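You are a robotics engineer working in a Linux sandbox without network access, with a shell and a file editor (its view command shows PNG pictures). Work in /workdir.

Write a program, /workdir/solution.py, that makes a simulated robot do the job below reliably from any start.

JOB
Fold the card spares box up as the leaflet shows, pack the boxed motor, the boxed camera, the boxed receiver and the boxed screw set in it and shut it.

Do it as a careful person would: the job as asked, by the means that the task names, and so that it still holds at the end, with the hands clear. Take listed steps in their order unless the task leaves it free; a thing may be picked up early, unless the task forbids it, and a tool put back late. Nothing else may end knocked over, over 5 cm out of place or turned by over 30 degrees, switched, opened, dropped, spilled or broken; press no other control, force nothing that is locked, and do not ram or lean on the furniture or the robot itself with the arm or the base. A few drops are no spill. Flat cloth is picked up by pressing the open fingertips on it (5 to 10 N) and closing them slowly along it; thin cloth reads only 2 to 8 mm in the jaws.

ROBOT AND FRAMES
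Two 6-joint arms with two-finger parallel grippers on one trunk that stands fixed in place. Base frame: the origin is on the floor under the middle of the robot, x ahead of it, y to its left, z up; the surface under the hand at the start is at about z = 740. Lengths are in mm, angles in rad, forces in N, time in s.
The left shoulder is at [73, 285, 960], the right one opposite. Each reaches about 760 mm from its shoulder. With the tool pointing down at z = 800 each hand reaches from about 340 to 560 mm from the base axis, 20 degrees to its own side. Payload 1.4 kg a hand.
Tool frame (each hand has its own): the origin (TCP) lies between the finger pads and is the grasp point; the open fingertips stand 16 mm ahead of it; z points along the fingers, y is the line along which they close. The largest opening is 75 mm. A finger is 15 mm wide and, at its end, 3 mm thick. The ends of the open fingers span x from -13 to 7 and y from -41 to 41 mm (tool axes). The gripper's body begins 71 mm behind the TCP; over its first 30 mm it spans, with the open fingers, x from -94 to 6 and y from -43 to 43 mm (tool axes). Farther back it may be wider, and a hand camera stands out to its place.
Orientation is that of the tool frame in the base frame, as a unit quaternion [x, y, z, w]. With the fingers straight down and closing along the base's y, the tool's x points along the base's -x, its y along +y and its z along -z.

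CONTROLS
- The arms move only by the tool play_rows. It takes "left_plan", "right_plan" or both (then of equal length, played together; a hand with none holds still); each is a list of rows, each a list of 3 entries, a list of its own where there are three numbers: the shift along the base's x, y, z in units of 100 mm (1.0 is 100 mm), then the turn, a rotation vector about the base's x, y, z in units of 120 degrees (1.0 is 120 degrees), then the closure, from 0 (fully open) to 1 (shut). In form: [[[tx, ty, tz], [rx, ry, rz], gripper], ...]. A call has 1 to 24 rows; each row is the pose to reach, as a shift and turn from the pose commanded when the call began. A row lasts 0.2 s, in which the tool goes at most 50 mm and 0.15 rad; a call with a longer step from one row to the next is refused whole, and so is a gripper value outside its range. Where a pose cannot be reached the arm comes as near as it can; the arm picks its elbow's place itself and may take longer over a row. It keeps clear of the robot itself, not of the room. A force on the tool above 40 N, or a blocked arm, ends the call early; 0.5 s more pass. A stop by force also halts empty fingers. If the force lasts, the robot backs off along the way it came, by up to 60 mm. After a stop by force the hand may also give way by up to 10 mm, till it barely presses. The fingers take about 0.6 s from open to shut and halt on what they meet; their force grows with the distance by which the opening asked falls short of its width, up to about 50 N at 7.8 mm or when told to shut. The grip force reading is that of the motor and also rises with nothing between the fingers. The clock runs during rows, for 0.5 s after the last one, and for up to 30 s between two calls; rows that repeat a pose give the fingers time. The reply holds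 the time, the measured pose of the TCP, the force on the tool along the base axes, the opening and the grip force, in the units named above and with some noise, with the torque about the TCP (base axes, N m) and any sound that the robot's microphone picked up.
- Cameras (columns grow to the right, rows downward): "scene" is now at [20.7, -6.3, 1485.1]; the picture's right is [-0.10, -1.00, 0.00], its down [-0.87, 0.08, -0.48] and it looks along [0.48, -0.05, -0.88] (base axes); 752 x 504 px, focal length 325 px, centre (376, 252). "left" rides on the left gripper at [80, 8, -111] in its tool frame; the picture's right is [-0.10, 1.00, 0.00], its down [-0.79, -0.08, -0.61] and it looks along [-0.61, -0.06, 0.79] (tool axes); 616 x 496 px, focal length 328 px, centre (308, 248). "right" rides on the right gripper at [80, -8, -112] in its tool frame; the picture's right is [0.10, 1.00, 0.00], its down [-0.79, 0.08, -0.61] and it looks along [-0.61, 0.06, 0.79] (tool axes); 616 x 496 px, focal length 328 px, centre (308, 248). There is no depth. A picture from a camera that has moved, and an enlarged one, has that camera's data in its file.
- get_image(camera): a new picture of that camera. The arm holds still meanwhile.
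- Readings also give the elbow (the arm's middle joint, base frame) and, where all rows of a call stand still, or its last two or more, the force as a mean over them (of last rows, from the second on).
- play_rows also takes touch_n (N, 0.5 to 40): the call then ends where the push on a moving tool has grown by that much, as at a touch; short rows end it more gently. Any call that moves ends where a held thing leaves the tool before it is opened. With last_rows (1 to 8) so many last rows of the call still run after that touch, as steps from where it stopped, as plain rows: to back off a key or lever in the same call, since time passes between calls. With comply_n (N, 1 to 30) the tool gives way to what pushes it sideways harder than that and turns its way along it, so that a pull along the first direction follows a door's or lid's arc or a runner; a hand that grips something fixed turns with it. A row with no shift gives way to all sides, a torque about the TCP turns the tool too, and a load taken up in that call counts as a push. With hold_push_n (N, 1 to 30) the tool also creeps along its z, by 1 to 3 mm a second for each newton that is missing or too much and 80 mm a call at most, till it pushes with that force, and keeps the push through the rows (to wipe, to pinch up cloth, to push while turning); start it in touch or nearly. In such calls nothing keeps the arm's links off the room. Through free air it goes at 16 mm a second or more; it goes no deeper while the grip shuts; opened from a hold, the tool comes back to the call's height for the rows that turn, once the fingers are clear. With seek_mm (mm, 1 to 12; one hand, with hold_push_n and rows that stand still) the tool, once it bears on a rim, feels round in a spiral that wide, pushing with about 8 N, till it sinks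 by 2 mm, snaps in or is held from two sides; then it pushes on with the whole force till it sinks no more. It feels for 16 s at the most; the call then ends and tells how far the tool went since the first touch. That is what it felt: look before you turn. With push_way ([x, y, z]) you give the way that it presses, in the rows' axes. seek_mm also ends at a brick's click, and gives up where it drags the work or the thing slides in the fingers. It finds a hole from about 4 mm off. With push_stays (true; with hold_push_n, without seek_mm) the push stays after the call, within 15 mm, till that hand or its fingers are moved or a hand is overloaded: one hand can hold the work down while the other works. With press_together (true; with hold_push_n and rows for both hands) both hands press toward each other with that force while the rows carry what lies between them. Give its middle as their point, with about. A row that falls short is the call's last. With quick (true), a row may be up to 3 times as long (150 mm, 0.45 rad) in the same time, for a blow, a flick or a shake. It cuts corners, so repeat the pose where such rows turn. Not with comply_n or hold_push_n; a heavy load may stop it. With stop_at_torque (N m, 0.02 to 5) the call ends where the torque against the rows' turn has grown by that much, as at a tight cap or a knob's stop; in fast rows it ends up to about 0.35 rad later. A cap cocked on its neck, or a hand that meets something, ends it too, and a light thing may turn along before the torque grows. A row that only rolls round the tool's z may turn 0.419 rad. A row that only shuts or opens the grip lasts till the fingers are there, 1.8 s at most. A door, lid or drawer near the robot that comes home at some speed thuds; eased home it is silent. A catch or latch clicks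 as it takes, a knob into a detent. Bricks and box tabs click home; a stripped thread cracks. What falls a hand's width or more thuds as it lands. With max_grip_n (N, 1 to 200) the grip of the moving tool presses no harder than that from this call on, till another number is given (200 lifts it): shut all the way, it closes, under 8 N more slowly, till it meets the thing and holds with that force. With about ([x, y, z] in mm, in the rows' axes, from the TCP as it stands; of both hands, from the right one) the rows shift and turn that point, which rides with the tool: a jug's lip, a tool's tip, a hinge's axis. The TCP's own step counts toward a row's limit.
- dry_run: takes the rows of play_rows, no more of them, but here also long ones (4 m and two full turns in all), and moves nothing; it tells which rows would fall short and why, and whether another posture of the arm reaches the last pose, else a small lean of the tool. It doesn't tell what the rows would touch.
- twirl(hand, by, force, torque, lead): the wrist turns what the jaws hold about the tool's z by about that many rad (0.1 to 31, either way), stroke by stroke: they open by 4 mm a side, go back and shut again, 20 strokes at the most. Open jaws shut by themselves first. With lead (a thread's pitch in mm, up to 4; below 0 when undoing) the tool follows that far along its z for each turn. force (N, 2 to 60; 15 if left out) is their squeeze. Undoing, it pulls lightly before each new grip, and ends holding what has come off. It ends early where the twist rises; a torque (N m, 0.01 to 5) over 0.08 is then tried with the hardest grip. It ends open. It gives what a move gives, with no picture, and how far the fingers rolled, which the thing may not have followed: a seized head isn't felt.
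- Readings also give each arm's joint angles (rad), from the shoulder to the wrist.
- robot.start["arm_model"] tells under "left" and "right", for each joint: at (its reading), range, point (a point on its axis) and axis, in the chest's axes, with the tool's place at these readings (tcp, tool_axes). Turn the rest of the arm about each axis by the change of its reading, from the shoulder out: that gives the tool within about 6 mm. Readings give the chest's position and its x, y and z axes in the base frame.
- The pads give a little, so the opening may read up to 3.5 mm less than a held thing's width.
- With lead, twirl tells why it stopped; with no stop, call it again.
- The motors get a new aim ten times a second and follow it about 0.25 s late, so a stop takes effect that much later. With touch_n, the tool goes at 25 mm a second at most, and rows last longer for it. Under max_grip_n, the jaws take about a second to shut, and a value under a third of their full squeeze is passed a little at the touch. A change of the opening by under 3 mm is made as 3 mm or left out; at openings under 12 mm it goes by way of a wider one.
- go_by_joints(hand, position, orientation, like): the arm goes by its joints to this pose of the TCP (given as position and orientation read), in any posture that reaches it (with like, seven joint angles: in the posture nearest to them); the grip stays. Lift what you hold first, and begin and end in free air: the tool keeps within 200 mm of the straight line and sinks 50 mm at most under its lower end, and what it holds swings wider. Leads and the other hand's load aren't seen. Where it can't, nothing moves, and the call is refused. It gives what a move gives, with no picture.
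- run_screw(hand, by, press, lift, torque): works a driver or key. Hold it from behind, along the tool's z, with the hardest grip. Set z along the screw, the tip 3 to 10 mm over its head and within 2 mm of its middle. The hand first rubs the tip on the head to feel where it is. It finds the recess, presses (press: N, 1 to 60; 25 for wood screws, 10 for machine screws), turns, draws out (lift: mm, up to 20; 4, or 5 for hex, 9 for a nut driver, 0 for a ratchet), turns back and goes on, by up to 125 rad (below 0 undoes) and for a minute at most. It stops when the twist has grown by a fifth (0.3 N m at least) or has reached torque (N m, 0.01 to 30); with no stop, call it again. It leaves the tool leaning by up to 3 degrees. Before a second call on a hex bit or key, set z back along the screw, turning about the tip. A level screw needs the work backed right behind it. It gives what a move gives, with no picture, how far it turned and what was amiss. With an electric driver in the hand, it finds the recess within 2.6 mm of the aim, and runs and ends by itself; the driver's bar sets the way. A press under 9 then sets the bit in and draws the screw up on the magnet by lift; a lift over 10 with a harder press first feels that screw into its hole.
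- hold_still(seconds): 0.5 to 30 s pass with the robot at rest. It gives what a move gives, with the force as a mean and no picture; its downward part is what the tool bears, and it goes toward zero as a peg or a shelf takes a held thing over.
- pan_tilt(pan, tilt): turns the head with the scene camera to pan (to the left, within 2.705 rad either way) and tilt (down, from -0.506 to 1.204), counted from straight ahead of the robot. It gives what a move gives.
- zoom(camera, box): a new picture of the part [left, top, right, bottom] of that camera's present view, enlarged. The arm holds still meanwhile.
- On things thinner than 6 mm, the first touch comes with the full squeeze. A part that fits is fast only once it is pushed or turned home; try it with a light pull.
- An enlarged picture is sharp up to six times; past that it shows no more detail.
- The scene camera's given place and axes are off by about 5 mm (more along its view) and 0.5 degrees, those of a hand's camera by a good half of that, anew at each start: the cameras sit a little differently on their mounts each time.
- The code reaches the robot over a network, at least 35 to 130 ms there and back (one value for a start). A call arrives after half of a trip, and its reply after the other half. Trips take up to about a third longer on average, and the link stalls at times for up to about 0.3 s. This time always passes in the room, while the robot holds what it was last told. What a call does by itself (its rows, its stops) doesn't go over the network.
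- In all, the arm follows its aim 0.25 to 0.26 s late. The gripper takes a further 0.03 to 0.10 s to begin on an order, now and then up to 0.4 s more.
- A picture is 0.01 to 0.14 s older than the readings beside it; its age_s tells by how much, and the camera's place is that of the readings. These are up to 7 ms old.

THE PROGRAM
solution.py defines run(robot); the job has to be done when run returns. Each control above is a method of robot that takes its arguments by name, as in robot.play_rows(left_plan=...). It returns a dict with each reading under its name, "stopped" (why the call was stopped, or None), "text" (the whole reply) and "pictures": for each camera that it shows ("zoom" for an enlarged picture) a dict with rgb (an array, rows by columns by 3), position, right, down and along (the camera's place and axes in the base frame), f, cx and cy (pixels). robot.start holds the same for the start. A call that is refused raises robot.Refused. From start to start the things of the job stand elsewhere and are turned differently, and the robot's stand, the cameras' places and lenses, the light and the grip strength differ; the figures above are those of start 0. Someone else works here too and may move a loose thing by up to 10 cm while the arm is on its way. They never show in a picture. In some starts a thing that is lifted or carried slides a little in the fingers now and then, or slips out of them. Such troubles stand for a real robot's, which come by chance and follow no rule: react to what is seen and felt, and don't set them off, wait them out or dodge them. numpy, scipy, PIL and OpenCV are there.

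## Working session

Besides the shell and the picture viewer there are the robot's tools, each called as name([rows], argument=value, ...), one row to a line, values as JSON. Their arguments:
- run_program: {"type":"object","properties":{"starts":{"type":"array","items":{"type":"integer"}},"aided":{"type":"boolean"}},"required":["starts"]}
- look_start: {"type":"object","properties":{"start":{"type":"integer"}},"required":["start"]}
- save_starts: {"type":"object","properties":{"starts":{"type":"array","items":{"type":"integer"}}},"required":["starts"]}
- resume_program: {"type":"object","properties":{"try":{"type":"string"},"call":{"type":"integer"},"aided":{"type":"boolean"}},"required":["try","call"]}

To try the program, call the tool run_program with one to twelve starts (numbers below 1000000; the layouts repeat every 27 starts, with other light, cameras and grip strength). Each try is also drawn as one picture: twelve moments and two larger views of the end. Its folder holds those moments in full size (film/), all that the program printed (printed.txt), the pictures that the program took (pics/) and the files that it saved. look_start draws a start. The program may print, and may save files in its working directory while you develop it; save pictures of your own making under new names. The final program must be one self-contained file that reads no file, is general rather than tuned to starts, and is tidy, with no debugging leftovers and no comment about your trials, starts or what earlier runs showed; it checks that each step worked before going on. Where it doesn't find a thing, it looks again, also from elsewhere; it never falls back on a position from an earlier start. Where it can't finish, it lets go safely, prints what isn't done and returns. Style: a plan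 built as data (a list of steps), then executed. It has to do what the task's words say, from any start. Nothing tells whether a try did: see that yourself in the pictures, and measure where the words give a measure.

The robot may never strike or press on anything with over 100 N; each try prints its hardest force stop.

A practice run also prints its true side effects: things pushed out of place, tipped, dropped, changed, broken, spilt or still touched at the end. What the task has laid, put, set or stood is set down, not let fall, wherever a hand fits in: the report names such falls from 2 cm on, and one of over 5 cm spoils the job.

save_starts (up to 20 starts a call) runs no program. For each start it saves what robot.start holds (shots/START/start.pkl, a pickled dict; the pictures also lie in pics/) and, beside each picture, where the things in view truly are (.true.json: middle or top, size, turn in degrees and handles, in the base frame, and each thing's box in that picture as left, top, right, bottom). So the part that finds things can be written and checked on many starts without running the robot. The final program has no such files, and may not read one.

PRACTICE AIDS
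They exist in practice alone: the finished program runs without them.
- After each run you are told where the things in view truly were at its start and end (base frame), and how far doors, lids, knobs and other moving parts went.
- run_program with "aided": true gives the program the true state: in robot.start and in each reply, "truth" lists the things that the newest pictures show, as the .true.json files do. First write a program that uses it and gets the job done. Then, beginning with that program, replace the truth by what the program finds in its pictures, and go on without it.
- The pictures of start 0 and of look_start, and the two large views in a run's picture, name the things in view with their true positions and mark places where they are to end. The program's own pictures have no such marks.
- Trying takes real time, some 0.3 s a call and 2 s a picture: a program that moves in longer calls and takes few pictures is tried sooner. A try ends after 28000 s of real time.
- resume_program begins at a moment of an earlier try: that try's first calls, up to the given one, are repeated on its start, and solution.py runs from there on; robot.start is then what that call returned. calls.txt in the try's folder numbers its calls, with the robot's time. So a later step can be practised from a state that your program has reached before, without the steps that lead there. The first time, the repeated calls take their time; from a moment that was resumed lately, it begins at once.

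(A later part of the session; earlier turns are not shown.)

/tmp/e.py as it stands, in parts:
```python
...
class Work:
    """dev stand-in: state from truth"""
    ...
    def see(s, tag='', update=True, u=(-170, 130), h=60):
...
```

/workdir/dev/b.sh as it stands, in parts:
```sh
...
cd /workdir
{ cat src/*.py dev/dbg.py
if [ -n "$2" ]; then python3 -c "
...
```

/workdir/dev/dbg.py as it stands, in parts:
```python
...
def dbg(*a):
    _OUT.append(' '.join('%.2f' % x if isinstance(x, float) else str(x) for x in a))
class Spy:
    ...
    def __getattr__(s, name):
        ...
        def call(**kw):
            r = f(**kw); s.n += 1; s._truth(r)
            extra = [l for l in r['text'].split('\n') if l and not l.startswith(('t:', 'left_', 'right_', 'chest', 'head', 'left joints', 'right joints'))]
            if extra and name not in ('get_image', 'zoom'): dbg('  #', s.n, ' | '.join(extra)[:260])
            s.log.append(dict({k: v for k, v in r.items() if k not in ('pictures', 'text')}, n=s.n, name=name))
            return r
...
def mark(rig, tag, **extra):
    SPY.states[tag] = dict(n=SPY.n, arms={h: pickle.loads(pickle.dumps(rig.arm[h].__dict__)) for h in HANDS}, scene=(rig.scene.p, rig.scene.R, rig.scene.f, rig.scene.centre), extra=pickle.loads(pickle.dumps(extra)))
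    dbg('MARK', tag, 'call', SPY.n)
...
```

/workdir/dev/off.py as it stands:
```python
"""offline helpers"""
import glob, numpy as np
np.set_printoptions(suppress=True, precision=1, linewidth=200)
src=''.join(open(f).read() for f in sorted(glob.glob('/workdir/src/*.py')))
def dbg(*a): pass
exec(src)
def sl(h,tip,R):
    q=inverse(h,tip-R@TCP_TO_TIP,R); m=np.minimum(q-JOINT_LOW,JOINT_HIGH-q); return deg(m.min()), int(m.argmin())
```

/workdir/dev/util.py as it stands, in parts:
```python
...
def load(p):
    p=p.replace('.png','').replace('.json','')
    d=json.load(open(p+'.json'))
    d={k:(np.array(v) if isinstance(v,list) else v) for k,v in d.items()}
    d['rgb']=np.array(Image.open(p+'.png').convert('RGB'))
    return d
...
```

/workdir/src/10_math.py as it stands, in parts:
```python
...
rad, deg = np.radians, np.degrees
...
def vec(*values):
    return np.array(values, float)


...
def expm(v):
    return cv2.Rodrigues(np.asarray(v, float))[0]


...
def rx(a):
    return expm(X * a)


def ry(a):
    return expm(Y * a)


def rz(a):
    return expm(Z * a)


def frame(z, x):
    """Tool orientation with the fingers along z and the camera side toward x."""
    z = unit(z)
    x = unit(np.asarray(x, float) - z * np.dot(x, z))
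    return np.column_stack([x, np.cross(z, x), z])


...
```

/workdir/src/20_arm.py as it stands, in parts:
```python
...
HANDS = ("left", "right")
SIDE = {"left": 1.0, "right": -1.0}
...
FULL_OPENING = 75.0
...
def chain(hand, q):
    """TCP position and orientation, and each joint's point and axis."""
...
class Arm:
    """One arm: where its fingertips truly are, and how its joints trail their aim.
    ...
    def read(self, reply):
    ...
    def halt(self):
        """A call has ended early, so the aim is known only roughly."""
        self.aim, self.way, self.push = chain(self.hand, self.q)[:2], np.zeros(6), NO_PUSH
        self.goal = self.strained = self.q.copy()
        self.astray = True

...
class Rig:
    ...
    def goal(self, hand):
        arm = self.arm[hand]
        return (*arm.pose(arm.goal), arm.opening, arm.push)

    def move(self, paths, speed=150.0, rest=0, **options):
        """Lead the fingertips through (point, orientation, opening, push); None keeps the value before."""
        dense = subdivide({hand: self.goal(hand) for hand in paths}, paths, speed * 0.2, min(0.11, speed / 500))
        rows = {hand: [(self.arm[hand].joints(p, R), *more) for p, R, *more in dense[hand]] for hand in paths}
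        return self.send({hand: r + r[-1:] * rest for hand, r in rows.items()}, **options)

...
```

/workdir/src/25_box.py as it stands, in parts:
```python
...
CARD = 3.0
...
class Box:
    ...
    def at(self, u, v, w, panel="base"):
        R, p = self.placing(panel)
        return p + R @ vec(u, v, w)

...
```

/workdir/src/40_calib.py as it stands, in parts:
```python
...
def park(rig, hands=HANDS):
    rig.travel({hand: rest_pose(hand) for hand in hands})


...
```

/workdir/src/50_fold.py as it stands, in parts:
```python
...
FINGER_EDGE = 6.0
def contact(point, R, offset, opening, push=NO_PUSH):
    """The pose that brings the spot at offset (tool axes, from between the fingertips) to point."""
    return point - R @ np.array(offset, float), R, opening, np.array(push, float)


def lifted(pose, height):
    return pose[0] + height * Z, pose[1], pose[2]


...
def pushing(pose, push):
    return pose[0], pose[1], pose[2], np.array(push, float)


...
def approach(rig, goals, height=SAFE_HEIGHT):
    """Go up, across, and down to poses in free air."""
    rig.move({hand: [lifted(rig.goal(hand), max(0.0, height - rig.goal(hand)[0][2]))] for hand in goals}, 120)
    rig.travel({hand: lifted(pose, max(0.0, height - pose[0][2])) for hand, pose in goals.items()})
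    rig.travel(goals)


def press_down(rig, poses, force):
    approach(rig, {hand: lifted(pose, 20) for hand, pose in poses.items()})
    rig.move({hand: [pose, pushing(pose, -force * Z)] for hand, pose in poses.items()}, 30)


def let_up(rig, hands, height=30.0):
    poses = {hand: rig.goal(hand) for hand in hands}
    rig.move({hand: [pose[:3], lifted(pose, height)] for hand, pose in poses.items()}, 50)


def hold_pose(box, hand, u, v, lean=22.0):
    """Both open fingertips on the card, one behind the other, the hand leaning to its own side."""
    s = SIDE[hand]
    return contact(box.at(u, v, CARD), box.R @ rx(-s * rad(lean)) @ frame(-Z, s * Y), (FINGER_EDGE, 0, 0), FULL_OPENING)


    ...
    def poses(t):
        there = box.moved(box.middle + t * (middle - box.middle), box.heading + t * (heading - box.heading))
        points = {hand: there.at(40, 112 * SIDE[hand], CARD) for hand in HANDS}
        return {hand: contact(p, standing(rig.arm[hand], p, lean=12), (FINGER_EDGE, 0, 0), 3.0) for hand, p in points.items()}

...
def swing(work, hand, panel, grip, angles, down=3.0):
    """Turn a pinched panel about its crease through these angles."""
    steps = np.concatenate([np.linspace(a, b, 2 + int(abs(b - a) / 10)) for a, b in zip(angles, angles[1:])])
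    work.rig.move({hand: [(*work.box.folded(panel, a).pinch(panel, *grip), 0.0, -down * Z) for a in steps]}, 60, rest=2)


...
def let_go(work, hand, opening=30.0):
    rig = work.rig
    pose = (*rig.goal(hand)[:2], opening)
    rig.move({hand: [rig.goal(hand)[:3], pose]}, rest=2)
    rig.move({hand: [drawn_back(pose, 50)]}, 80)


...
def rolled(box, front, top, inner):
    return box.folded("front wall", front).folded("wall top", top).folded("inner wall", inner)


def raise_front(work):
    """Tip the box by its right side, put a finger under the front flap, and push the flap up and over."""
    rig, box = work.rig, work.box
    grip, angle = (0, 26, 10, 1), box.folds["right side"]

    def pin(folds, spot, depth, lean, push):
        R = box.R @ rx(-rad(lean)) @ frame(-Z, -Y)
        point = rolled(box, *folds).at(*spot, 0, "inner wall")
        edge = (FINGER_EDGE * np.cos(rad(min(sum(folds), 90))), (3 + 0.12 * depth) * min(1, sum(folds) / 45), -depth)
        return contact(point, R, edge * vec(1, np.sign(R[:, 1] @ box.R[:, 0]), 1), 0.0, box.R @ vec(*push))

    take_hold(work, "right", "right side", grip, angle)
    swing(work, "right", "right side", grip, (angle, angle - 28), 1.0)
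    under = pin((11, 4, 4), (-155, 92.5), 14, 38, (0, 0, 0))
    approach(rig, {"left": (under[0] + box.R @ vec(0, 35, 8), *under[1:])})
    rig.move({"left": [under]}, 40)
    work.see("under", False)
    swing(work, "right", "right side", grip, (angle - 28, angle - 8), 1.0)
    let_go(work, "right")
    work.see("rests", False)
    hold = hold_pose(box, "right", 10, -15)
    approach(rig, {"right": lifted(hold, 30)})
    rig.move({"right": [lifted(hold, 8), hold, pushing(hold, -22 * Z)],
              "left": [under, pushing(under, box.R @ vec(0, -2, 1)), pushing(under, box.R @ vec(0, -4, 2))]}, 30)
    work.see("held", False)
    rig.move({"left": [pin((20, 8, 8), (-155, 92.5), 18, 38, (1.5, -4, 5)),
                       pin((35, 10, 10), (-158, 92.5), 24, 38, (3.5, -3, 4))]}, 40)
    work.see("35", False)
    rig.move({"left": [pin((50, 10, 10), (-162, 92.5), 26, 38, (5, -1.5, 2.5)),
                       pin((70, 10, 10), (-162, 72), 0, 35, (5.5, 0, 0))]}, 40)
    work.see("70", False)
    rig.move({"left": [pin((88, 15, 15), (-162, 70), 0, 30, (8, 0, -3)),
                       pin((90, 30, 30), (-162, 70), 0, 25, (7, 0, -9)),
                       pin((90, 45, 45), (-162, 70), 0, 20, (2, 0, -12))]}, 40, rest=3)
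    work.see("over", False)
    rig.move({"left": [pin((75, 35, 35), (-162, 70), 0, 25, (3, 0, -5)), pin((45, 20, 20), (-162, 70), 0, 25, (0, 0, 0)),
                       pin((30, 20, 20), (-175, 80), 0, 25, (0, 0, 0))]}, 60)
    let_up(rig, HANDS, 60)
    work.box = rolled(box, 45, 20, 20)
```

resume_program(try="029_start1", call=159, aided=true)

```text
start 1: the program ran to its end; ended at 459 s after 46 calls; force stops 1, the hardest at 40 N; side effects: none; picture: runs/030_start1/film.png
truly, at the start (base frame, mm): card spares box middle [364.0, 94.0, 741.0], turned -83.0 degrees; boxed motor middle [292.0, -143.0, 759.0], turned -96.0 degrees; card spares box inside top [366.0, 94.0, 743.0], turned -83.0 degrees; boxed camera middle [289.0, -233.0, 758.0], turned -88.0 degrees; boxed receiver middle [384.0, -148.0, 754.0], turned -96.0 degrees; boxed screw set middle [381.0, -238.0, 755.0], turned -88.0 degrees; card spares box right front ear middle [277.0, -36.0, 741.0], turned to -0.0 degrees (shut 90.0, open 0.0); card spares box front wall middle [266.0, 82.0, 741.0], turned to -0.0 degrees (shut 90.0, open 0.0); card spares box wall top middle [240.0, 79.0, 741.0], turned to -0.0 degrees (shut 90.0, open 0.0); card spares box inner wall middle [215.0, 76.0, 741.0], turned to 0.0 degrees (shut 90.0, open 0.0); card spares box right side middle [378.0, -24.0, 741.0], turned to 0.0 degrees (shut 90.0, open 0.0); card spares box left front ear middle [249.0, 200.0, 741.0], turned to -0.0 degrees (shut 90.0, open 0.0); order tray middle [337.0, -191.0, 745.0], turned -92.0 degrees; card spares box left side middle [350.0, 212.0, 741.0], turned to 0.0 degrees (shut 90.0, open 0.0); card spares box right back ear middle [476.0, -12.0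, 741.0], turned to 0.0 degrees (shut 90.0, open 0.0); card spares box back wall middle [463.0, 106.0, 741.0], turned to -0.0 degrees (shut 90.0, open 0.0)
truly, at the end (base frame, mm): card spares box middle [389.0, 115.0, 741.0], turned -99.0 degrees; boxed motor middle [292.0, -143.0, 759.0], turned -96.0 degrees; card spares box inside top [390.0, 115.0, 743.0], turned -99.0 degrees; boxed camera middle [289.0, -233.0, 758.0], turned -88.0 degrees; boxed receiver middle [384.0, -148.0, 754.0], turned -96.0 degrees; boxed screw set middle [381.0, -238.0, 755.0], turned -88.0 degrees; card spares box left front ear middle [321.0, 201.0, 769.0], turned to 76.0 degrees (shut 90.0, open 0.0); card spares box left side middle [405.0, 215.0, 764.0], turned to 78.7 degrees (shut 90.0, open 0.0); order tray middle [337.0, -191.0, 745.0], turned -92.0 degrees; card spares box wall top middle [265.0, 135.0, 742.0], turned to -0.0 degrees (shut 90.0, open 0.0); card spares box front wall middle [291.0, 131.0, 742.0], turned to 0.1 degrees (shut 90.0, open 0.0); card spares box inner wall middle [240.0, 139.0, 742.0], turned to 0.0 degrees (shut 90.0, open 0.0); card spares box left back ear middle [485.0, 179.0, 768.0], turned to 62.8 degrees (shut 90.0, open 0.0); landing pad middle [557.0, -363.0, 764.0], its own corners [[566.0, -369.0, 741.0], [483.0, -275.0, 750.0], [546.0, -312.0, 830.0], [661.0, -477.0, 741.0]], 19% lying open; card spares box right front ear middle [292.0, 49.0, 772.0], turned to 66.1 degrees (shut 90.0, open 0.0); card spares box back wall middle [487.0, 99.0, 742.0], turned to 2.2 degrees (shut 90.0, open 0.0)
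truly, parts that move: card spares box right front ear turns from 90 (shut) to 0 (open) degrees: -0 at the start, -12 to 128.5 on the way, 66.1 at the end; card spares box front wall turns from 90 (shut) to 0 (open) degrees: -0 at the start, -0.6 to 0.1 on the way, 0.1 at the end; card spares box wall top turns from 90 (shut) to 0 (open) degrees: -0 at the start, -0 to 0.2 on the way, -0 at the end; card spares box inner wall turns from 90 (shut) to 0 (open) degrees: 0 at the start, 0 to 0.3 on the way, 0 at the end; card spares box right side turns from 90 (shut) to 0 (open) degrees: 0 at the start, 0 to 92.1 on the way, 68.5 at the end; card spares box left front ear turns from 90 (shut) to 0 (open) degrees: -0 at the start, -9.3 to 145.1 on the way, 76 at the end; card spares box left side turns from 90 (shut) to 0 (open) degrees: 0 at the start, 0 to 91 on the way, 78.7 at the end; card spares box right back ear turns from 90 (shut) to 0 (open) degrees: 0 at the start, -12.3 to 152.4 on the way, 78.8 at the end
```

```bash
cd /workdir; dev/o; dev/m.py last 3 520 zoom
```

```text
== 030_start1
171 left front ear | box 384,113,741 -100 0  B=2 lbe=63 lfe=145 L=78 rbe=79 rfe=66 R=75 | L [-32.7  65.5  30.4] l-24,-13 o0 F[-2  0  1] R [ 32.2 -51.9   1.1] l-1,-21 o0 F[ 1 -1 23]
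175 ear | box 384,113,741 -101 0  B=2 lbe=63 lfe=76 L=78 rfe=66 | 
MARK ears call 175
186 under | box 386,116,742 -101 0  B=2 F=-1 lfe=76 L=78 rbe=79 rfe=66 R=46 | L [-157.8   91.     5.6] l0,38 o0 F[0 8 3] R [   3.3 -114.3   22.6] l-13,-44 o2 F[ 0 -2  4]
190 rests | box 388,116,742 -99 0  B=2 lfe=76 L=78 rbe=79 rfe=66 R=68 | L [-157.2   86.8    5.9] l0,39 o0 F[ 0  2 -1] R [  -7.9 -125.5   66. ] l-9,-23 o30 F[ 2  3 -2]
  # 194 stops so far: 1, the hardest at 40 N | stopped in row 9 (right hand): the force on the tool passed its limit at 40 N (the readings are from after the stop); the commanded pose is now the measured one
195 held | box 389,115,741 -99 0  B=2 lbe=63 lfe=76 L=78 rbe=79 rfe=66 R=68 | L [-159.6   79.7   11.7] l0,41 o0 F[-1  0  1] R [ 8.  -8.6  6.8] l-0,-21 o75 F[ 0 -1  3]
  # 196 stops so far: 1, the hardest at 40 N
197 35 | box 389,115,741 -99 0  B=2 lbe=63 lfe=76 L=78 rbe=79 rfe=66 R=68 | L [-124.    75.3   48.3] l-5,42 o0 F[ 0  0 -1] R [ 8.1 -8.4  7.2] l-0,-21 o75 F[ 0 -1  0]
  # 198 stops so far: 1, the hardest at 40 N
199 70 | box 389,115,741 -99 0  B=2 lbe=63 lfe=76 L=78 rbe=79 rfe=66 R=68 | L [-63.6  80.1  88.6] l-8,35 o0 F[ 1  1 -3] R [ 8.1 -8.4  7.2] l-0,-21 o75 F[0 0 1]
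  # 200 stops so far: 1, the hardest at 40 N
201 over | box 389,115,742 -99 0  B=2 lbe=63 lfe=76 L=79 rbe=79 rfe=66 R=68 | L [-24.   87.8  39.5] l-4,16 o0 F[0 2 8] R [ 8.1 -8.4  7.2] l-0,-21 o75 F[0 0 0]
  # 202 stops so far: 1, the hardest at 40 N
  # 203 stops so far: 1, the hardest at 40 N
  # 204 stops so far: 1, the hardest at 40 N
205 front | box 389,115,741 -99 0  B=2 lbe=63 lfe=76 L=79 rfe=66 | 
MARK front call 205
/workdir/runs/030_start1 10 (1560, 1392)
```

View /workdir/pics/m.png

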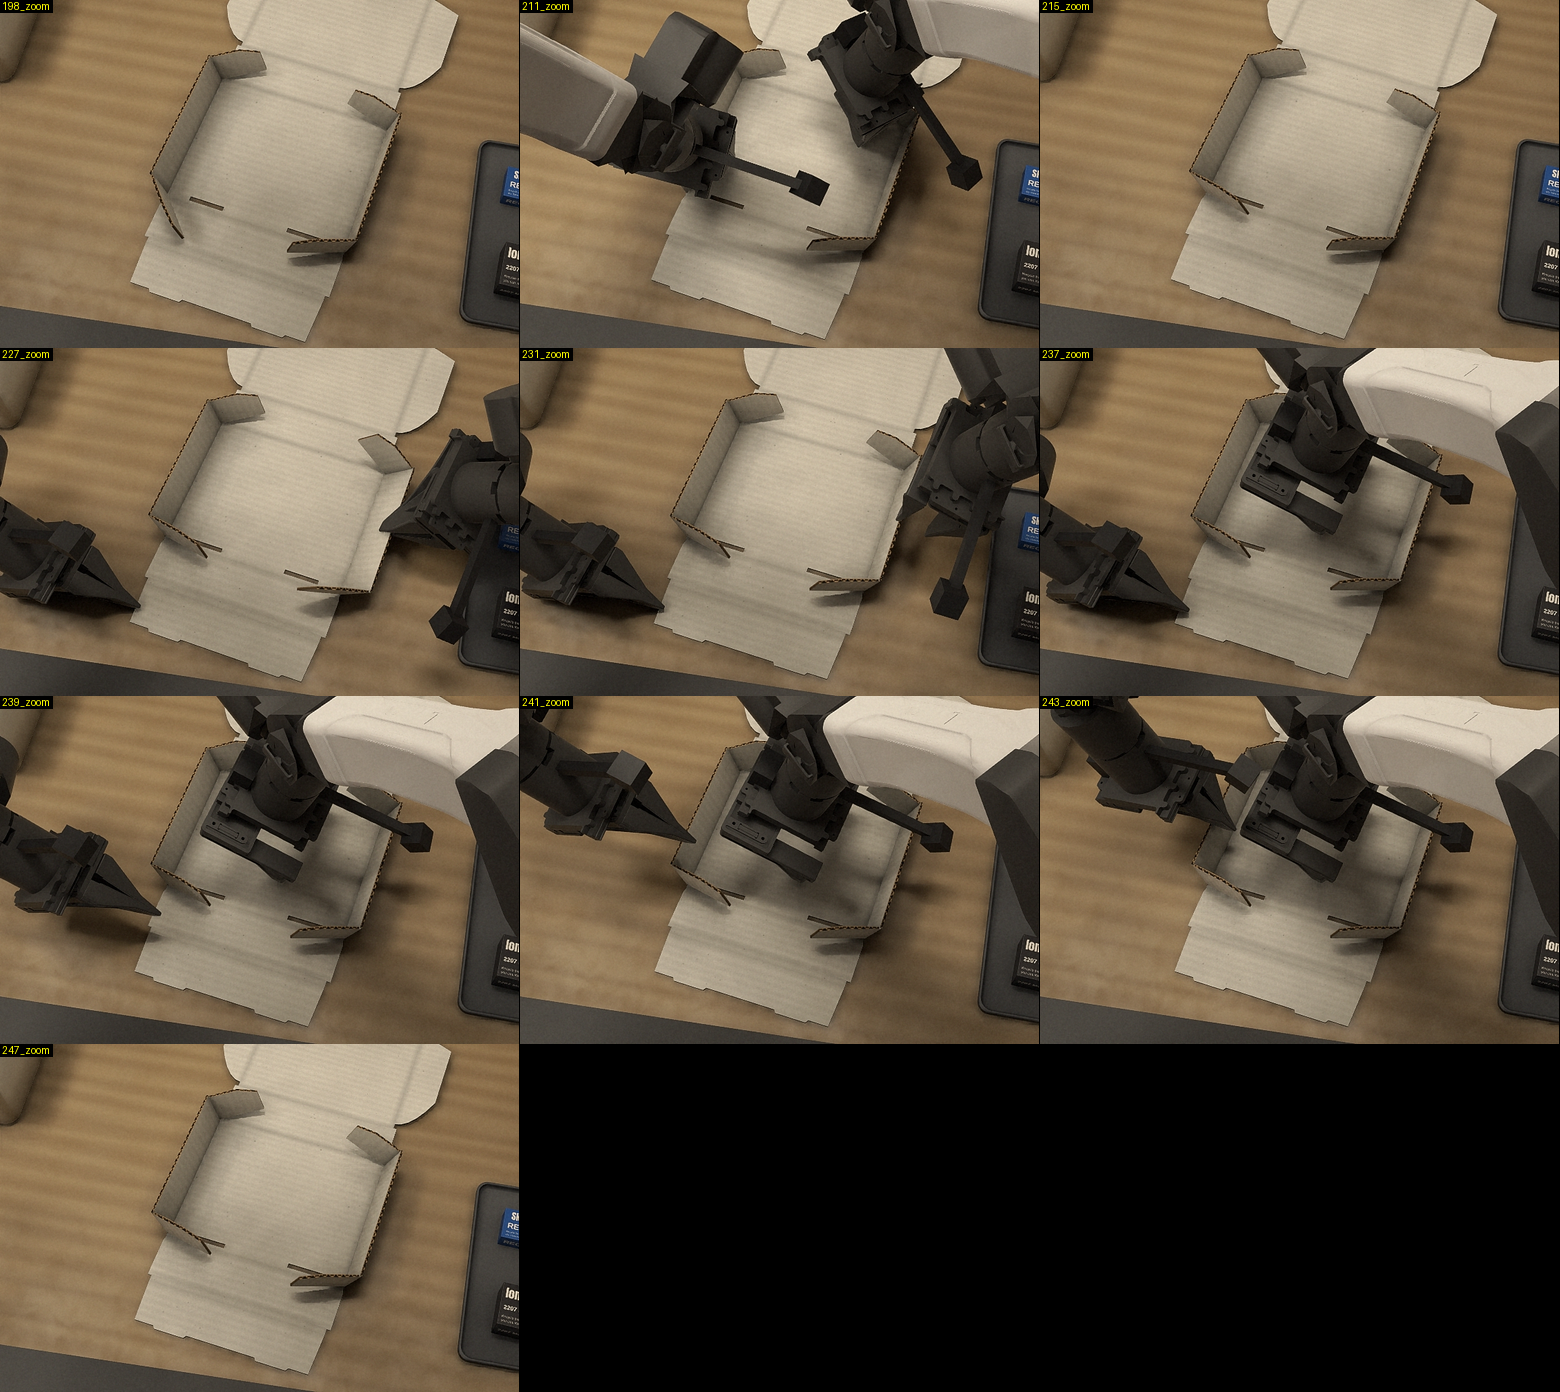

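```bash
cd /workdir; python3 - <<'E'
exec(open('dev/off.py').read())
import pickle
L=pickle.load(open('runs/030_start1/log.pkl','rb'))['log']
for r in L:
    if 190<=r['n']<=194 or r['n'] in(169,170):
        if 'right_position' in r:
            q=np.delete(np.array(r['right_joint angles']),2); p,R,pts,ax=chain('right',q)
            J=np.r_[np.cross(ax,p-pts).T/1000,ax.T]
            print(r['n'],r['right_position'],deg(q),r['right_force'],r['right_torque'], np.linalg.svd(J)[1][-1].round(3))
            if r['n']==194: print(np.linalg.inv(J.T)[:3])
E
grep -n "" runs/030_start1/calls.txt | sed -n 192,196p | cut -c1-300
```

```text
169 [406.3, 52.1, 756.6] [41.4 55.9 74.3 32.6 78.2  0.9] [-0.3, -1.4, 23.1] [-0.01, 0.05, -0.05] 0.102
170 [406.3, 52.1, 756.6] [41.4 55.9 74.3 32.6 78.2  0.8] [0.5, -1.1, 23.0] [0.01, 0.06, -0.04] 0.102
191 [356.1, -9.2, 873.9] [ 36.3  20.5 109.1  26.3  81.7  53. ] [-0.3, -0.8, -2.1] [0.04, -0.07, -0.06] 0.148
192 [391.7, 101.7, 883.9] [ 49.6  51.1  52.9  56.4  80.9 -25.6] [-4.5, -5.7, -1.6] [0.01, -0.04, -0.05] 0.068
193 [392.1, 105.6, 799.9] [ 49.8  55.5  64.1  40.6  80.6 -25.8] [-0.1, 0.4, 1.8] [-0.04, 0.0, -0.02] 0.086
194 [389.2, 100.7, 764.0] [ 49.7  58.5  66.9  36.1  80.6 -25.4] [-0.1, -1.1, 3.0] [-0.02, 0.01, 0.07] 0.091
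[[-1.5  2.9 -5.7  3.1 -0.5 -1.5]
 [ 1.3  3.3 -6.4  2.9  0.4  1.2]
 [ 0.  -1.7 -0.8  2.6  0.   0. ]]
192:192 438.4 s play_rows
193:193 440.4 s play_rows
194:194 442.7 s play_rows
195:195 442.8 s zoom
196:196 444.4 s play_rows
```

```bash
cd /workdir
python3 - <<'E'
p='src/50_fold.py'; s=open(p).read()
s=s.replace('''def hold_pose(box, hand, u, v, lean=22.0):
    """Both open fingertips on the card, one behind the other, the hand leaning to its own side."""
    s = SIDE[hand]
    return contact(box.at(u, v, CARD), box.R @ rx(-s * rad(lean)) @ frame(-Z, s * Y), (FINGER_EDGE, 0, 0), FULL_OPENING)''','''def hold_pose(box, hand, u, v, lean=22.0, turn=0.0):
    """Both open fingertips on the card, one behind the other, the hand leaning to its own side."""
    s = SIDE[hand]
    R = box.R @ rz(s * rad(turn)) @ rx(-s * rad(lean)) @ frame(-Z, s * Y)
    return contact(box.at(u, v, CARD), R, (FINGER_EDGE, 0, 0), FULL_OPENING)


def turned_about(pose, pivot, turn):
    return pivot + expm(turn) @ (pose[0] - pivot), expm(turn) @ pose[1], *pose[2:]''')
s=s.replace('''    rig.move({hand: [pose, pushing(pose, -force * Z)] for hand, pose in poses.items()}, 30)''','''    rig.move({hand: [pose] + [pushing(pose, -share * force * Z) for share in np.linspace(0.15, 1, 7)]
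              for hand, pose in poses.items()}, 30)''')
s=s.replace('''    swing(work, "right", "right side", grip, (angle, angle - 28), 1.0)
''','''    held = rig.goal("right")
    rig.move({"right": [turned_about(held, box.at(270, 0, 0), box.R[:, 1] * rad(8))]}, 40)
''')
s=s.replace('''    swing(work, "right", "right side", grip, (angle - 28, angle - 8), 1.0)
''','''    rig.move({"right": [turned_about(held, box.at(270, 0, 0), box.R[:, 1] * rad(1))]}, 30)
''')
s=s.replace('''    hold = hold_pose(box, "right", 10, -15)
''','''    hold = hold_pose(box, "right", 10, -25, 27, 10)
''')
s=s.replace('''    rig.move({"right": [lifted(hold, 8), hold, pushing(hold, -22 * Z)],
              "left": [under, pushing(under, box.R @ vec(0, -2, 1)), pushing(under, box.R @ vec(0, -4, 2))]}, 30)''','''    rig.move({"right": [lifted(hold, 12)] + [pushing(hold, -20 * share * Z) for share in np.linspace(0, 1, 8)],
              "left": [under] + [pushing(under, box.R @ vec(0, -4, 2) * share) for share in np.linspace(0.3, 1, 8)]}, 30)''')
s=s.replace("grip, angle = (0, 26, 10, 1)","grip, angle = (15, 26, 10, 1)")
s=s.replace('''(-162, 70), 0, 30, (8, 0, -3)),
                       pin((90, 30, 30), (-162, 70), 0, 25, (7, 0, -9)),
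                       pin((90, 45, 45), (-162, 70), 0, 20, (2, 0, -12))]''','''(-162, 70), 0, 30, (8, 0, -3)),
                       pin((90, 30, 30), (-162, 70), 0, 25, (7, 0, -9))]''')
open(p,'w').write(s)
p='dev/dbg.py'; s=open(p).read()
s=s.replace("'left joints', 'right joints')","'left joints', 'right joints', 'stops so far')")
open(p,'w').write(s)
E
cat > dev/e4.py <<'E'
def experiment(rig, st):
    w = Work(rig, st)
    raise_front(w); park(rig); w.see('front'); w.mark('front')
E
dev/go dev/e4.py 030 ears
```

```text
smoke ok 205 calls 179 rowsresume 030_start1 175
```

resume_program(try="030_start1", call=175, aided=true)

```text
start 1: the program ran to its end; ended at 458 s after 30 calls; force stops 0; side effects: none; picture: runs/031_start1/film.png
truly, at the start (base frame, mm): card spares box middle [364.0, 94.0, 741.0], turned -83.0 degrees; boxed motor middle [292.0, -143.0, 759.0], turned -96.0 degrees; card spares box inside top [366.0, 94.0, 743.0], turned -83.0 degrees; boxed camera middle [289.0, -233.0, 758.0], turned -88.0 degrees; boxed receiver middle [384.0, -148.0, 754.0], turned -96.0 degrees; boxed screw set middle [381.0, -238.0, 755.0], turned -88.0 degrees; card spares box right front ear middle [277.0, -36.0, 741.0], turned to -0.0 degrees (shut 90.0, open 0.0); card spares box front wall middle [266.0, 82.0, 741.0], turned to -0.0 degrees (shut 90.0, open 0.0); card spares box wall top middle [240.0, 79.0, 741.0], turned to -0.0 degrees (shut 90.0, open 0.0); card spares box inner wall middle [215.0, 76.0, 741.0], turned to 0.0 degrees (shut 90.0, open 0.0); card spares box right side middle [378.0, -24.0, 741.0], turned to 0.0 degrees (shut 90.0, open 0.0); card spares box left front ear middle [249.0, 200.0, 741.0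], turned to -0.0 degrees (shut 90.0, open 0.0); order tray middle [337.0, -191.0, 745.0], turned -92.0 degrees; card spares box left side middle [350.0, 212.0, 741.0], turned to 0.0 degrees (shut 90.0, open 0.0); card spares box right back ear middle [476.0, -12.0, 741.0], turned to 0.0 degrees (shut 90.0, open 0.0); card spares box back wall middle [463.0, 106.0, 741.0], turned to -0.0 degrees (shut 90.0, open 0.0)
truly, at the end (base frame, mm): card spares box middle [377.0, 110.0, 741.0], turned -100.0 degrees; boxed motor middle [292.0, -143.0, 759.0], turned -96.0 degrees; card spares box inside top [379.0, 110.0, 743.0], turned -100.0 degrees; boxed camera middle [289.0, -233.0, 758.0], turned -88.0 degrees; boxed receiver middle [384.0, -148.0, 754.0], turned -96.0 degrees; boxed screw set middle [381.0, -238.0, 755.0], turned -88.0 degrees; card spares box left front ear middle [312.0, 200.0, 771.0], turned to 76.1 degrees (shut 90.0, open 0.0); card spares box left side middle [395.0, 212.0, 763.0], turned to 73.3 degrees (shut 90.0, open 0.0); card spares box inner wall middle [257.0, 132.0, 800.0], turned to 1.4 degrees (shut 90.0, open 0.0); card spares box wall top middle [272.0, 129.0, 779.0], turned to 1.4 degrees (shut 90.0, open 0.0); order tray middle [337.0, -191.0, 745.0], turned -92.0 degrees; card spares box front wall middle [288.0, 126.0, 759.0], turned to 51.4 degrees (shut 90.0, open 0.0); card spares box left back ear middle [475.0, 176.0, 769.0], turned to 62.8 degrees (shut 90.0, open 0.0); landing pad middle [557.0, -363.0, 764.0], its own corners [[566.0, -369.0, 741.0], [483.0, -275.0, 750.0], [546.0, -312.0, 830.0], [661.0, -477.0, 741.0]], 19% lying open; card spares box right front ear middle [284.0, 48.0, 772.0], turned to 73.3 degrees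 (shut 90.0, open 0.0); card spares box back wall middle [475.0, 93.0, 743.0], turned to 3.3 degrees (shut 90.0, open 0.0)
truly, parts that move: card spares box right front ear turns from 90 (shut) to 0 (open) degrees: -0 at the start, -0 to 117.6 on the way, 73.3 at the end; card spares box front wall turns from 90 (shut) to 0 (open) degrees: -0 at the start, -0 to 97.1 on the way, 51.4 at the end; card spares box wall top turns from 90 (shut) to 0 (open) degrees: -0 at the start, -0 to 13.6 on the way, 1.4 at the end; card spares box inner wall turns from 90 (shut) to 0 (open) degrees: 0 at the start, 0 to 8.7 on the way, 1.4 at the end; card spares box right side turns from 90 (shut) to 0 (open) degrees: 0 at the start, 0 to 77.1 on the way, 71.6 at the end; card spares box left front ear turns from 90 (shut) to 0 (open) degrees: -0 at the start, -0 to 145.1 on the way, 76.1 at the end; card spares box left side turns from 90 (shut) to 0 (open) degrees: 0 at the start, 0 to 80.1 on the way, 73.3 at the end; card spares box right back ear turns from 90 (shut) to 0 (open) degrees: 0 at the start, 0 to 79.1 on the way, 78.7 at the end
```

```bash
cd /workdir; dev/o; dev/m.py last 4 440 zoom
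```

```text
== 031_start1
186 under | box 391,115,772 -101 9  B=4 lfe=76 L=78 rbe=79 rfe=66 rlw=1 R=70 | L [-157.1   92.3    5.7] l-0,38 o0 F[-1 10  5] R [  -3.1 -101.8   68.6] l-2,-15 o2 F[-2 -3  0]
190 rests | box 379,115,748 -101 5  B=5 lfe=76 L=78 rbe=79 rfe=66 R=77 | L [-154.6   89.4    5.6] l-1,38 o0 F[0 3 2] R [ -24.6 -113.6   75.1] l-7,-16 o30 F[1 3 0]
195 held | box 375,111,741 -99 0  B=4 F=12 in=2 lbe=63 lfe=76 L=78 rbe=79 rfe=66 R=77 top=3 | L [-158.9   83.8    6.4] l1,39 o0 F[-1  3 -1] R [  5.7 -22.5   1.1] l-4,-25 o75 F[ 0  1 21]
197 35 | box 375,111,741 -99 0  B=4 F=38 in=3 lbe=63 lfe=76 L=78 rbe=79 rfe=68 R=75 top=5 | L [-145.    84.5   33. ] l1,37 o0 F[-7  8 -2] R [  6.  -22.9   0.9] l-5,-25 o75 F[-1 -1 24]
199 70 | box 375,110,741 -99 0  B=4 F=91 in=5 lbe=63 lfe=92 L=78 rbe=79 rfe=92 R=74 top=6 | L [-86.4  75.8  79.6] l-3,34 o0 F[-3  1 -3] R [  6.2 -22.8   1. ] l-5,-25 o75 F[-1  0 22]
201 over | box 376,110,741 -99 0  B=4 F=97 in=9 lbe=63 lfe=125 L=75 rbe=79 rfe=118 R=72 top=14 | L [-75.   65.1  73.9] l6,27 o0 F[-11   1  12] R [  6.5 -22.9   0.9] l-5,-25 o75 F[ 0 -1 22]
205 front | box 377,110,741 -100 0  B=3 F=51 in=1 lbe=63 lfe=76 L=73 rfe=73 top=1 | 
MARK front call 205
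/workdir/runs/031_start1 8 (1760, 588)
```

View /workdir/pics/m.png

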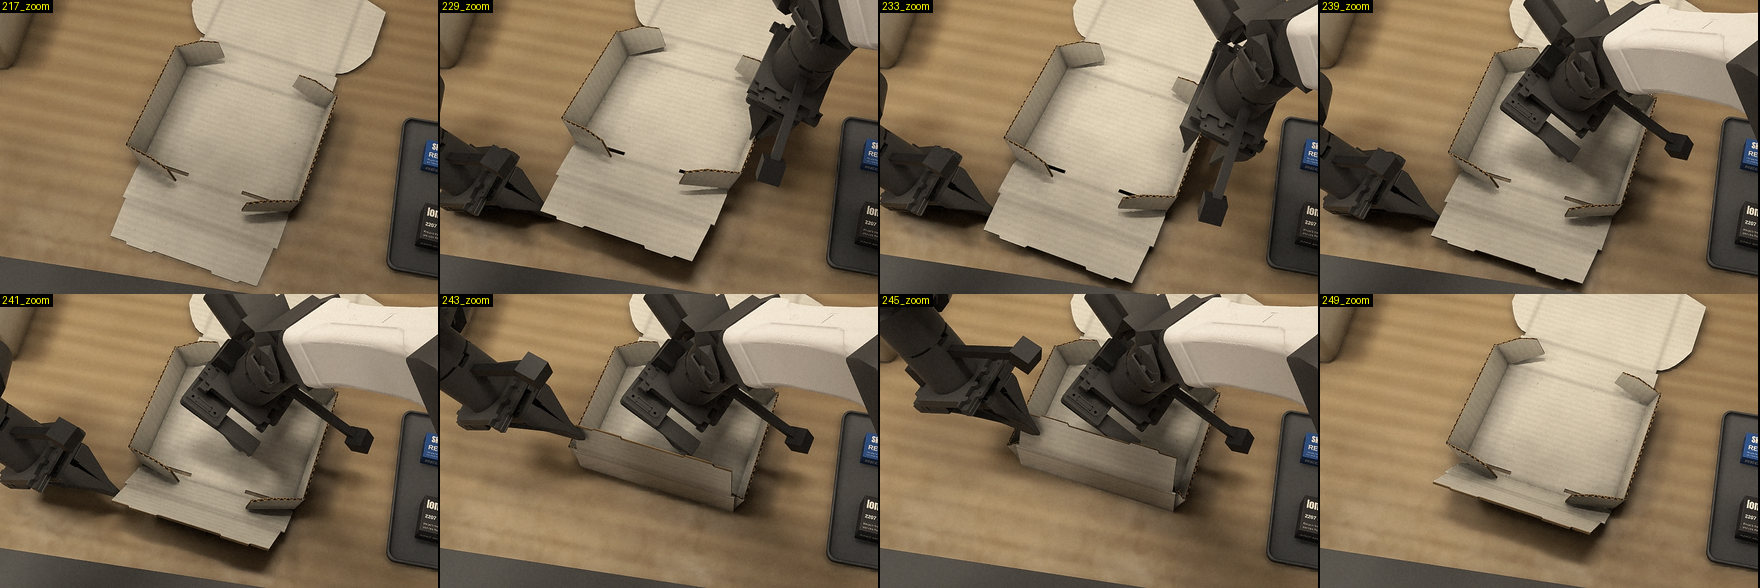

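```bash
cd /workdir
python3 - <<'E'
p='src/50_fold.py'; s=open(p).read()
s+='''

def roll_front(work):
    """Push the inner wall over with one finger, then squeeze it against the front wall till the tabs click."""
    rig, box = work.rig, work.box

    def finger(folds, opening, lean, push, gap=0.0):
        R, total = box.R @ ry(-rad(lean)) @ frame(-Z, -Y), sum(folds)
        far = np.sign(R[:, 1] @ box.R[:, 0])
        if total <= 90:
            point, spot = rolled(box, *folds).at(-172.4, 15, 0, "inner wall"), (0, far * (opening / 2 + 4.5 + gap), -13)
        else:
            point = rolled(box, *folds).at(-161, 15, -gap, "inner wall")
            spot = (0, far * (opening / 2 + np.interp(total, (170, 190), (3, 0))), 0)
        return contact(point, R, spot, opening, box.R @ vec(push[0], 0, push[1]))

    start = (box.folds["front wall"], box.folds["wall top"], box.folds["inner wall"])
    press_down(rig, {"right": hold_pose(box, "right", 35, -35, 27, 5)}, 20)
    approach(rig, {"left": finger(start, 0, 0, (0, 0), 10)[:3]})
    rig.move({"left": [finger(start, 0, 0, (0, 0)), finger((70, 3, 3), 0, 0, (2.5, 0)), finger((80, 5, 5), 0, 0, (4, 0)),
                       finger((90, 12, 10), 0, 0, (9, -3)), finger((90, 30, 15), 0, 0, (8, -9))]}, 40, rest=2)
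    work.see("135", False)
    rig.move({"left": [finger((90, 45, 25), 20, 6, (4, -11)), finger((90, 60, 30), 44, 12, (0, -11))]}, 30, rest=2)
    work.see("180", False)
    rig.move({"left": [finger((90, 75, 35), 44, 12, (0, -11)), finger((90, 85, 50), 34, 8, (0, -8))]}, 30, rest=2)
    work.see("225", False)
    rig.move({"left": [finger((90, 90, 70), 22, 3, (0, -4)), finger((90, 90, 90), 9, 0, (0, 0))]}, 20, rest=4)
    work.see("270", False)
    work.mark("squeezed")
    rig.move({"left": [(None, None, 4.0)]}, rest=4)
    work.see("squeezed", False)
    let_go(work, "left")
    let_up(rig, HANDS, 60)
    work.box = rolled(box, 90, 90, 90)
'''
open(p,'w').write(s)
E
cat > dev/e4.py <<'E'
def experiment(rig, st):
    w = Work(rig, st)
    roll_front(w); park(rig); w.see('rolled'); w.mark('rolled')
E
dev/go dev/e4.py 031 front
```

```text
hands 8 call 214 roll_front<experiment 
hands 16 call 222 let_go<roll_front<experiment 
hands 18 call 224 let_up<roll_front<experiment 
smoke ok 227 calls 139 rowsresume 031_start1 205
```

resume_program(try="031_start1", call=205, aided=true)

```text
start 1: the program ran to its end; ended at 491 s after 22 calls; force stops 0; side effects: none; picture: runs/032_start1/film.png
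truly, at the start (base frame, mm): card spares box middle [364.0, 94.0, 741.0], turned -83.0 degrees; boxed motor middle [292.0, -143.0, 759.0], turned -96.0 degrees; card spares box inside top [366.0, 94.0, 743.0], turned -83.0 degrees; boxed camera middle [289.0, -233.0, 758.0], turned -88.0 degrees; boxed receiver middle [384.0, -148.0, 754.0], turned -96.0 degrees; boxed screw set middle [381.0, -238.0, 755.0], turned -88.0 degrees; card spares box right front ear middle [277.0, -36.0, 741.0], turned to -0.0 degrees (shut 90.0, open 0.0); card spares box front wall middle [266.0, 82.0, 741.0], turned to -0.0 degrees (shut 90.0, open 0.0); card spares box wall top middle [240.0, 79.0, 741.0], turned to -0.0 degrees (shut 90.0, open 0.0); card spares box inner wall middle [215.0, 76.0, 741.0], turned to 0.0 degrees (shut 90.0, open 0.0); card spares box right side middle [378.0, -24.0, 741.0], turned to 0.0 degrees (shut 90.0, open 0.0); card spares box left front ear middle [249.0, 200.0, 741.0], turned to -0.0 degrees (shut 90.0, open 0.0); order tray middle [337.0, -191.0, 745.0], turned -92.0 degrees; card spares box left side middle [350.0, 212.0, 741.0], turned to 0.0 degrees (shut 90.0, open 0.0); card spares box right back ear middle [476.0, -12.0, 741.0], turned to 0.0 degrees (shut 90.0, open 0.0); card spares box back wall middle [463.0, 106.0, 741.0], turned to -0.0 degrees (shut 90.0, open 0.0)
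truly, at the end (base frame, mm): card spares box middle [367.0, 86.0, 741.0], turned -100.0 degrees; boxed motor middle [292.0, -143.0, 759.0], turned -96.0 degrees; card spares box inside top [369.0, 86.0, 743.0], turned -100.0 degrees; boxed camera middle [289.0, -233.0, 758.0], turned -88.0 degrees; boxed receiver middle [384.0, -148.0, 754.0], turned -96.0 degrees; boxed screw set middle [381.0, -238.0, 755.0], turned -88.0 degrees; card spares box left front ear middle [301.0, 175.0, 771.0], turned to 75.9 degrees (shut 90.0, open 0.0); card spares box left side middle [384.0, 187.0, 763.0], turned to 73.2 degrees (shut 90.0, open 0.0); order tray middle [337.0, -191.0, 745.0], turned -92.0 degrees; card spares box inner wall middle [245.0, 106.0, 798.0], turned to -0.7 degrees (shut 90.0, open 0.0); card spares box wall top middle [261.0, 104.0, 779.0], turned to -1.1 degrees (shut 90.0, open 0.0); card spares box left back ear middle [464.0, 152.0, 770.0], turned to 62.8 degrees (shut 90.0, open 0.0); card spares box front wall middle [277.0, 101.0, 759.0], turned to 50.6 degrees (shut 90.0, open 0.0); landing pad middle [557.0, -363.0, 764.0], its own corners [[566.0, -369.0, 741.0], [483.0, -275.0, 750.0], [546.0, -312.0, 830.0], [661.0, -477.0, 741.0]], 19% lying open; card spares box right front ear middle [274.0, 22.0, 772.0], turned to 72.5 degrees (shut 90.0, open 0.0); card spares box back wall middle [465.0, 69.0, 742.0], turned to 2.4 degrees (shut 90.0, open 0.0)
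truly, parts that move: card spares box right front ear turns from 90 (shut) to 0 (open) degrees: -0 at the start, -0 to 117.6 on the way, 72.5 at the end; card spares box front wall turns from 90 (shut) to 0 (open) degrees: -0 at the start, -0 to 97.1 on the way, 50.6 at the end; card spares box wall top turns from 90 (shut) to 0 (open) degrees: -0 at the start, -1.1 to 13.6 on the way, -1.1 at the end; card spares box inner wall turns from 90 (shut) to 0 (open) degrees: 0 at the start, -0.7 to 8.7 on the way, -0.7 at the end; card spares box right side turns from 90 (shut) to 0 (open) degrees: 0 at the start, 0 to 77.1 on the way, 72.7 at the end; card spares box left front ear turns from 90 (shut) to 0 (open) degrees: -0 at the start, -0 to 124.7 on the way, 75.9 at the end; card spares box left side turns from 90 (shut) to 0 (open) degrees: 0 at the start, 0 to 77.6 on the way, 73.2 at the end; card spares box right back ear turns from 90 (shut) to 0 (open) degrees: 0 at the start, 0 to 78.9 on the way, 77.4 at the end
```

```bash
cd /workdir; dev/o; dev/m.py last 4 440 zoom
```

```text
== 032_start1
  # 213 left hand out of reach, approached as far as the arm can: row 13 (row 13: the arm would meet the other arm; short by 19.0 mm and 0.052 rad)
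214 135 | box 375,106,741 -101 0  B=3 F=52 in=-1 lbe=63 lfe=77 L=73 rbe=77 rfe=74 R=73 top=-1 | L [-24.3  11.9  97.5] l-10,1 o0 F[-3  1  0] R [ 32.1 -32.2   1.3] l-2,-25 o75 F[ 2  0 22]
  # 215 left hand out of reach, approached as far as the arm can: row 1 (row 1: the arm would meet the other arm; short by 9.0 mm and 0.017 rad)
216 180 | box 375,106,741 -101 0  B=3 F=51 in=-1 lbe=63 lfe=76 L=73 rbe=78 rfe=74 R=73 top=-1 | L [-26.3  12.3  96.7] l-10,1 o2 F[-5 -1  3] R [ 33.4 -31.7   1.9] l-2,-25 o75 F[ 1  0 21]
  # 217 left hand out of reach, approached as far as the arm can: row 1 (row 1: the arm would meet the other arm; short by 16.0 mm and 0.035 rad)
218 225 | box 376,106,741 -101 0  B=3 F=51 in=-1 lbe=63 lfe=76 L=73 rbe=78 rfe=74 R=73 top=-1 | L [-47.4  11.5  94.6] l-5,1 o44 F[-7  2  8] R [ 33.4 -32.    1.5] l-2,-25 o74 F[ 1  0 22]
  # 219 left hand out of reach, approached as far as the arm can: row 1 (row 1: the arm would meet the other arm; short by 11.0 mm and 0.017 rad)
220 270 | box 376,106,741 -101 0  B=3 F=51 in=-1 lbe=63 lfe=76 L=73 rbe=77 rfe=74 R=73 top=-1 | L [-41.8  12.3  94.7] l-6,1 o33 F[-6  0  5] R [ 33.2 -32.1   1.4] l-2,-25 o74 F[ 1  0 22]
MARK squeezed call 220
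222 squeezed | box 376,106,741 -101 0  B=3 F=51 in=-1 lbe=63 lfe=76 L=73 rbe=77 rfe=74 R=73 top=-1 | L [-25.5  13.   96. ] l-10,0 o5 F[-5 -1  1] R [ 33.2 -32.2   1.4] l-2,-25 o74 F[ 1  1 21]
  # 225 right hand out of reach, approached as far as the arm can: row 4 (row 4: the arm would meet the other arm; short by 31.0 mm and 0.087 rad)
227 rolled | box 367,86,741 -100 0  B=2 F=51 in=-1 lbe=63 lfe=76 L=73 rfe=72 top=-1 | 
MARK rolled call 227
/workdir/runs/032_start1 7 (1760, 588)
```

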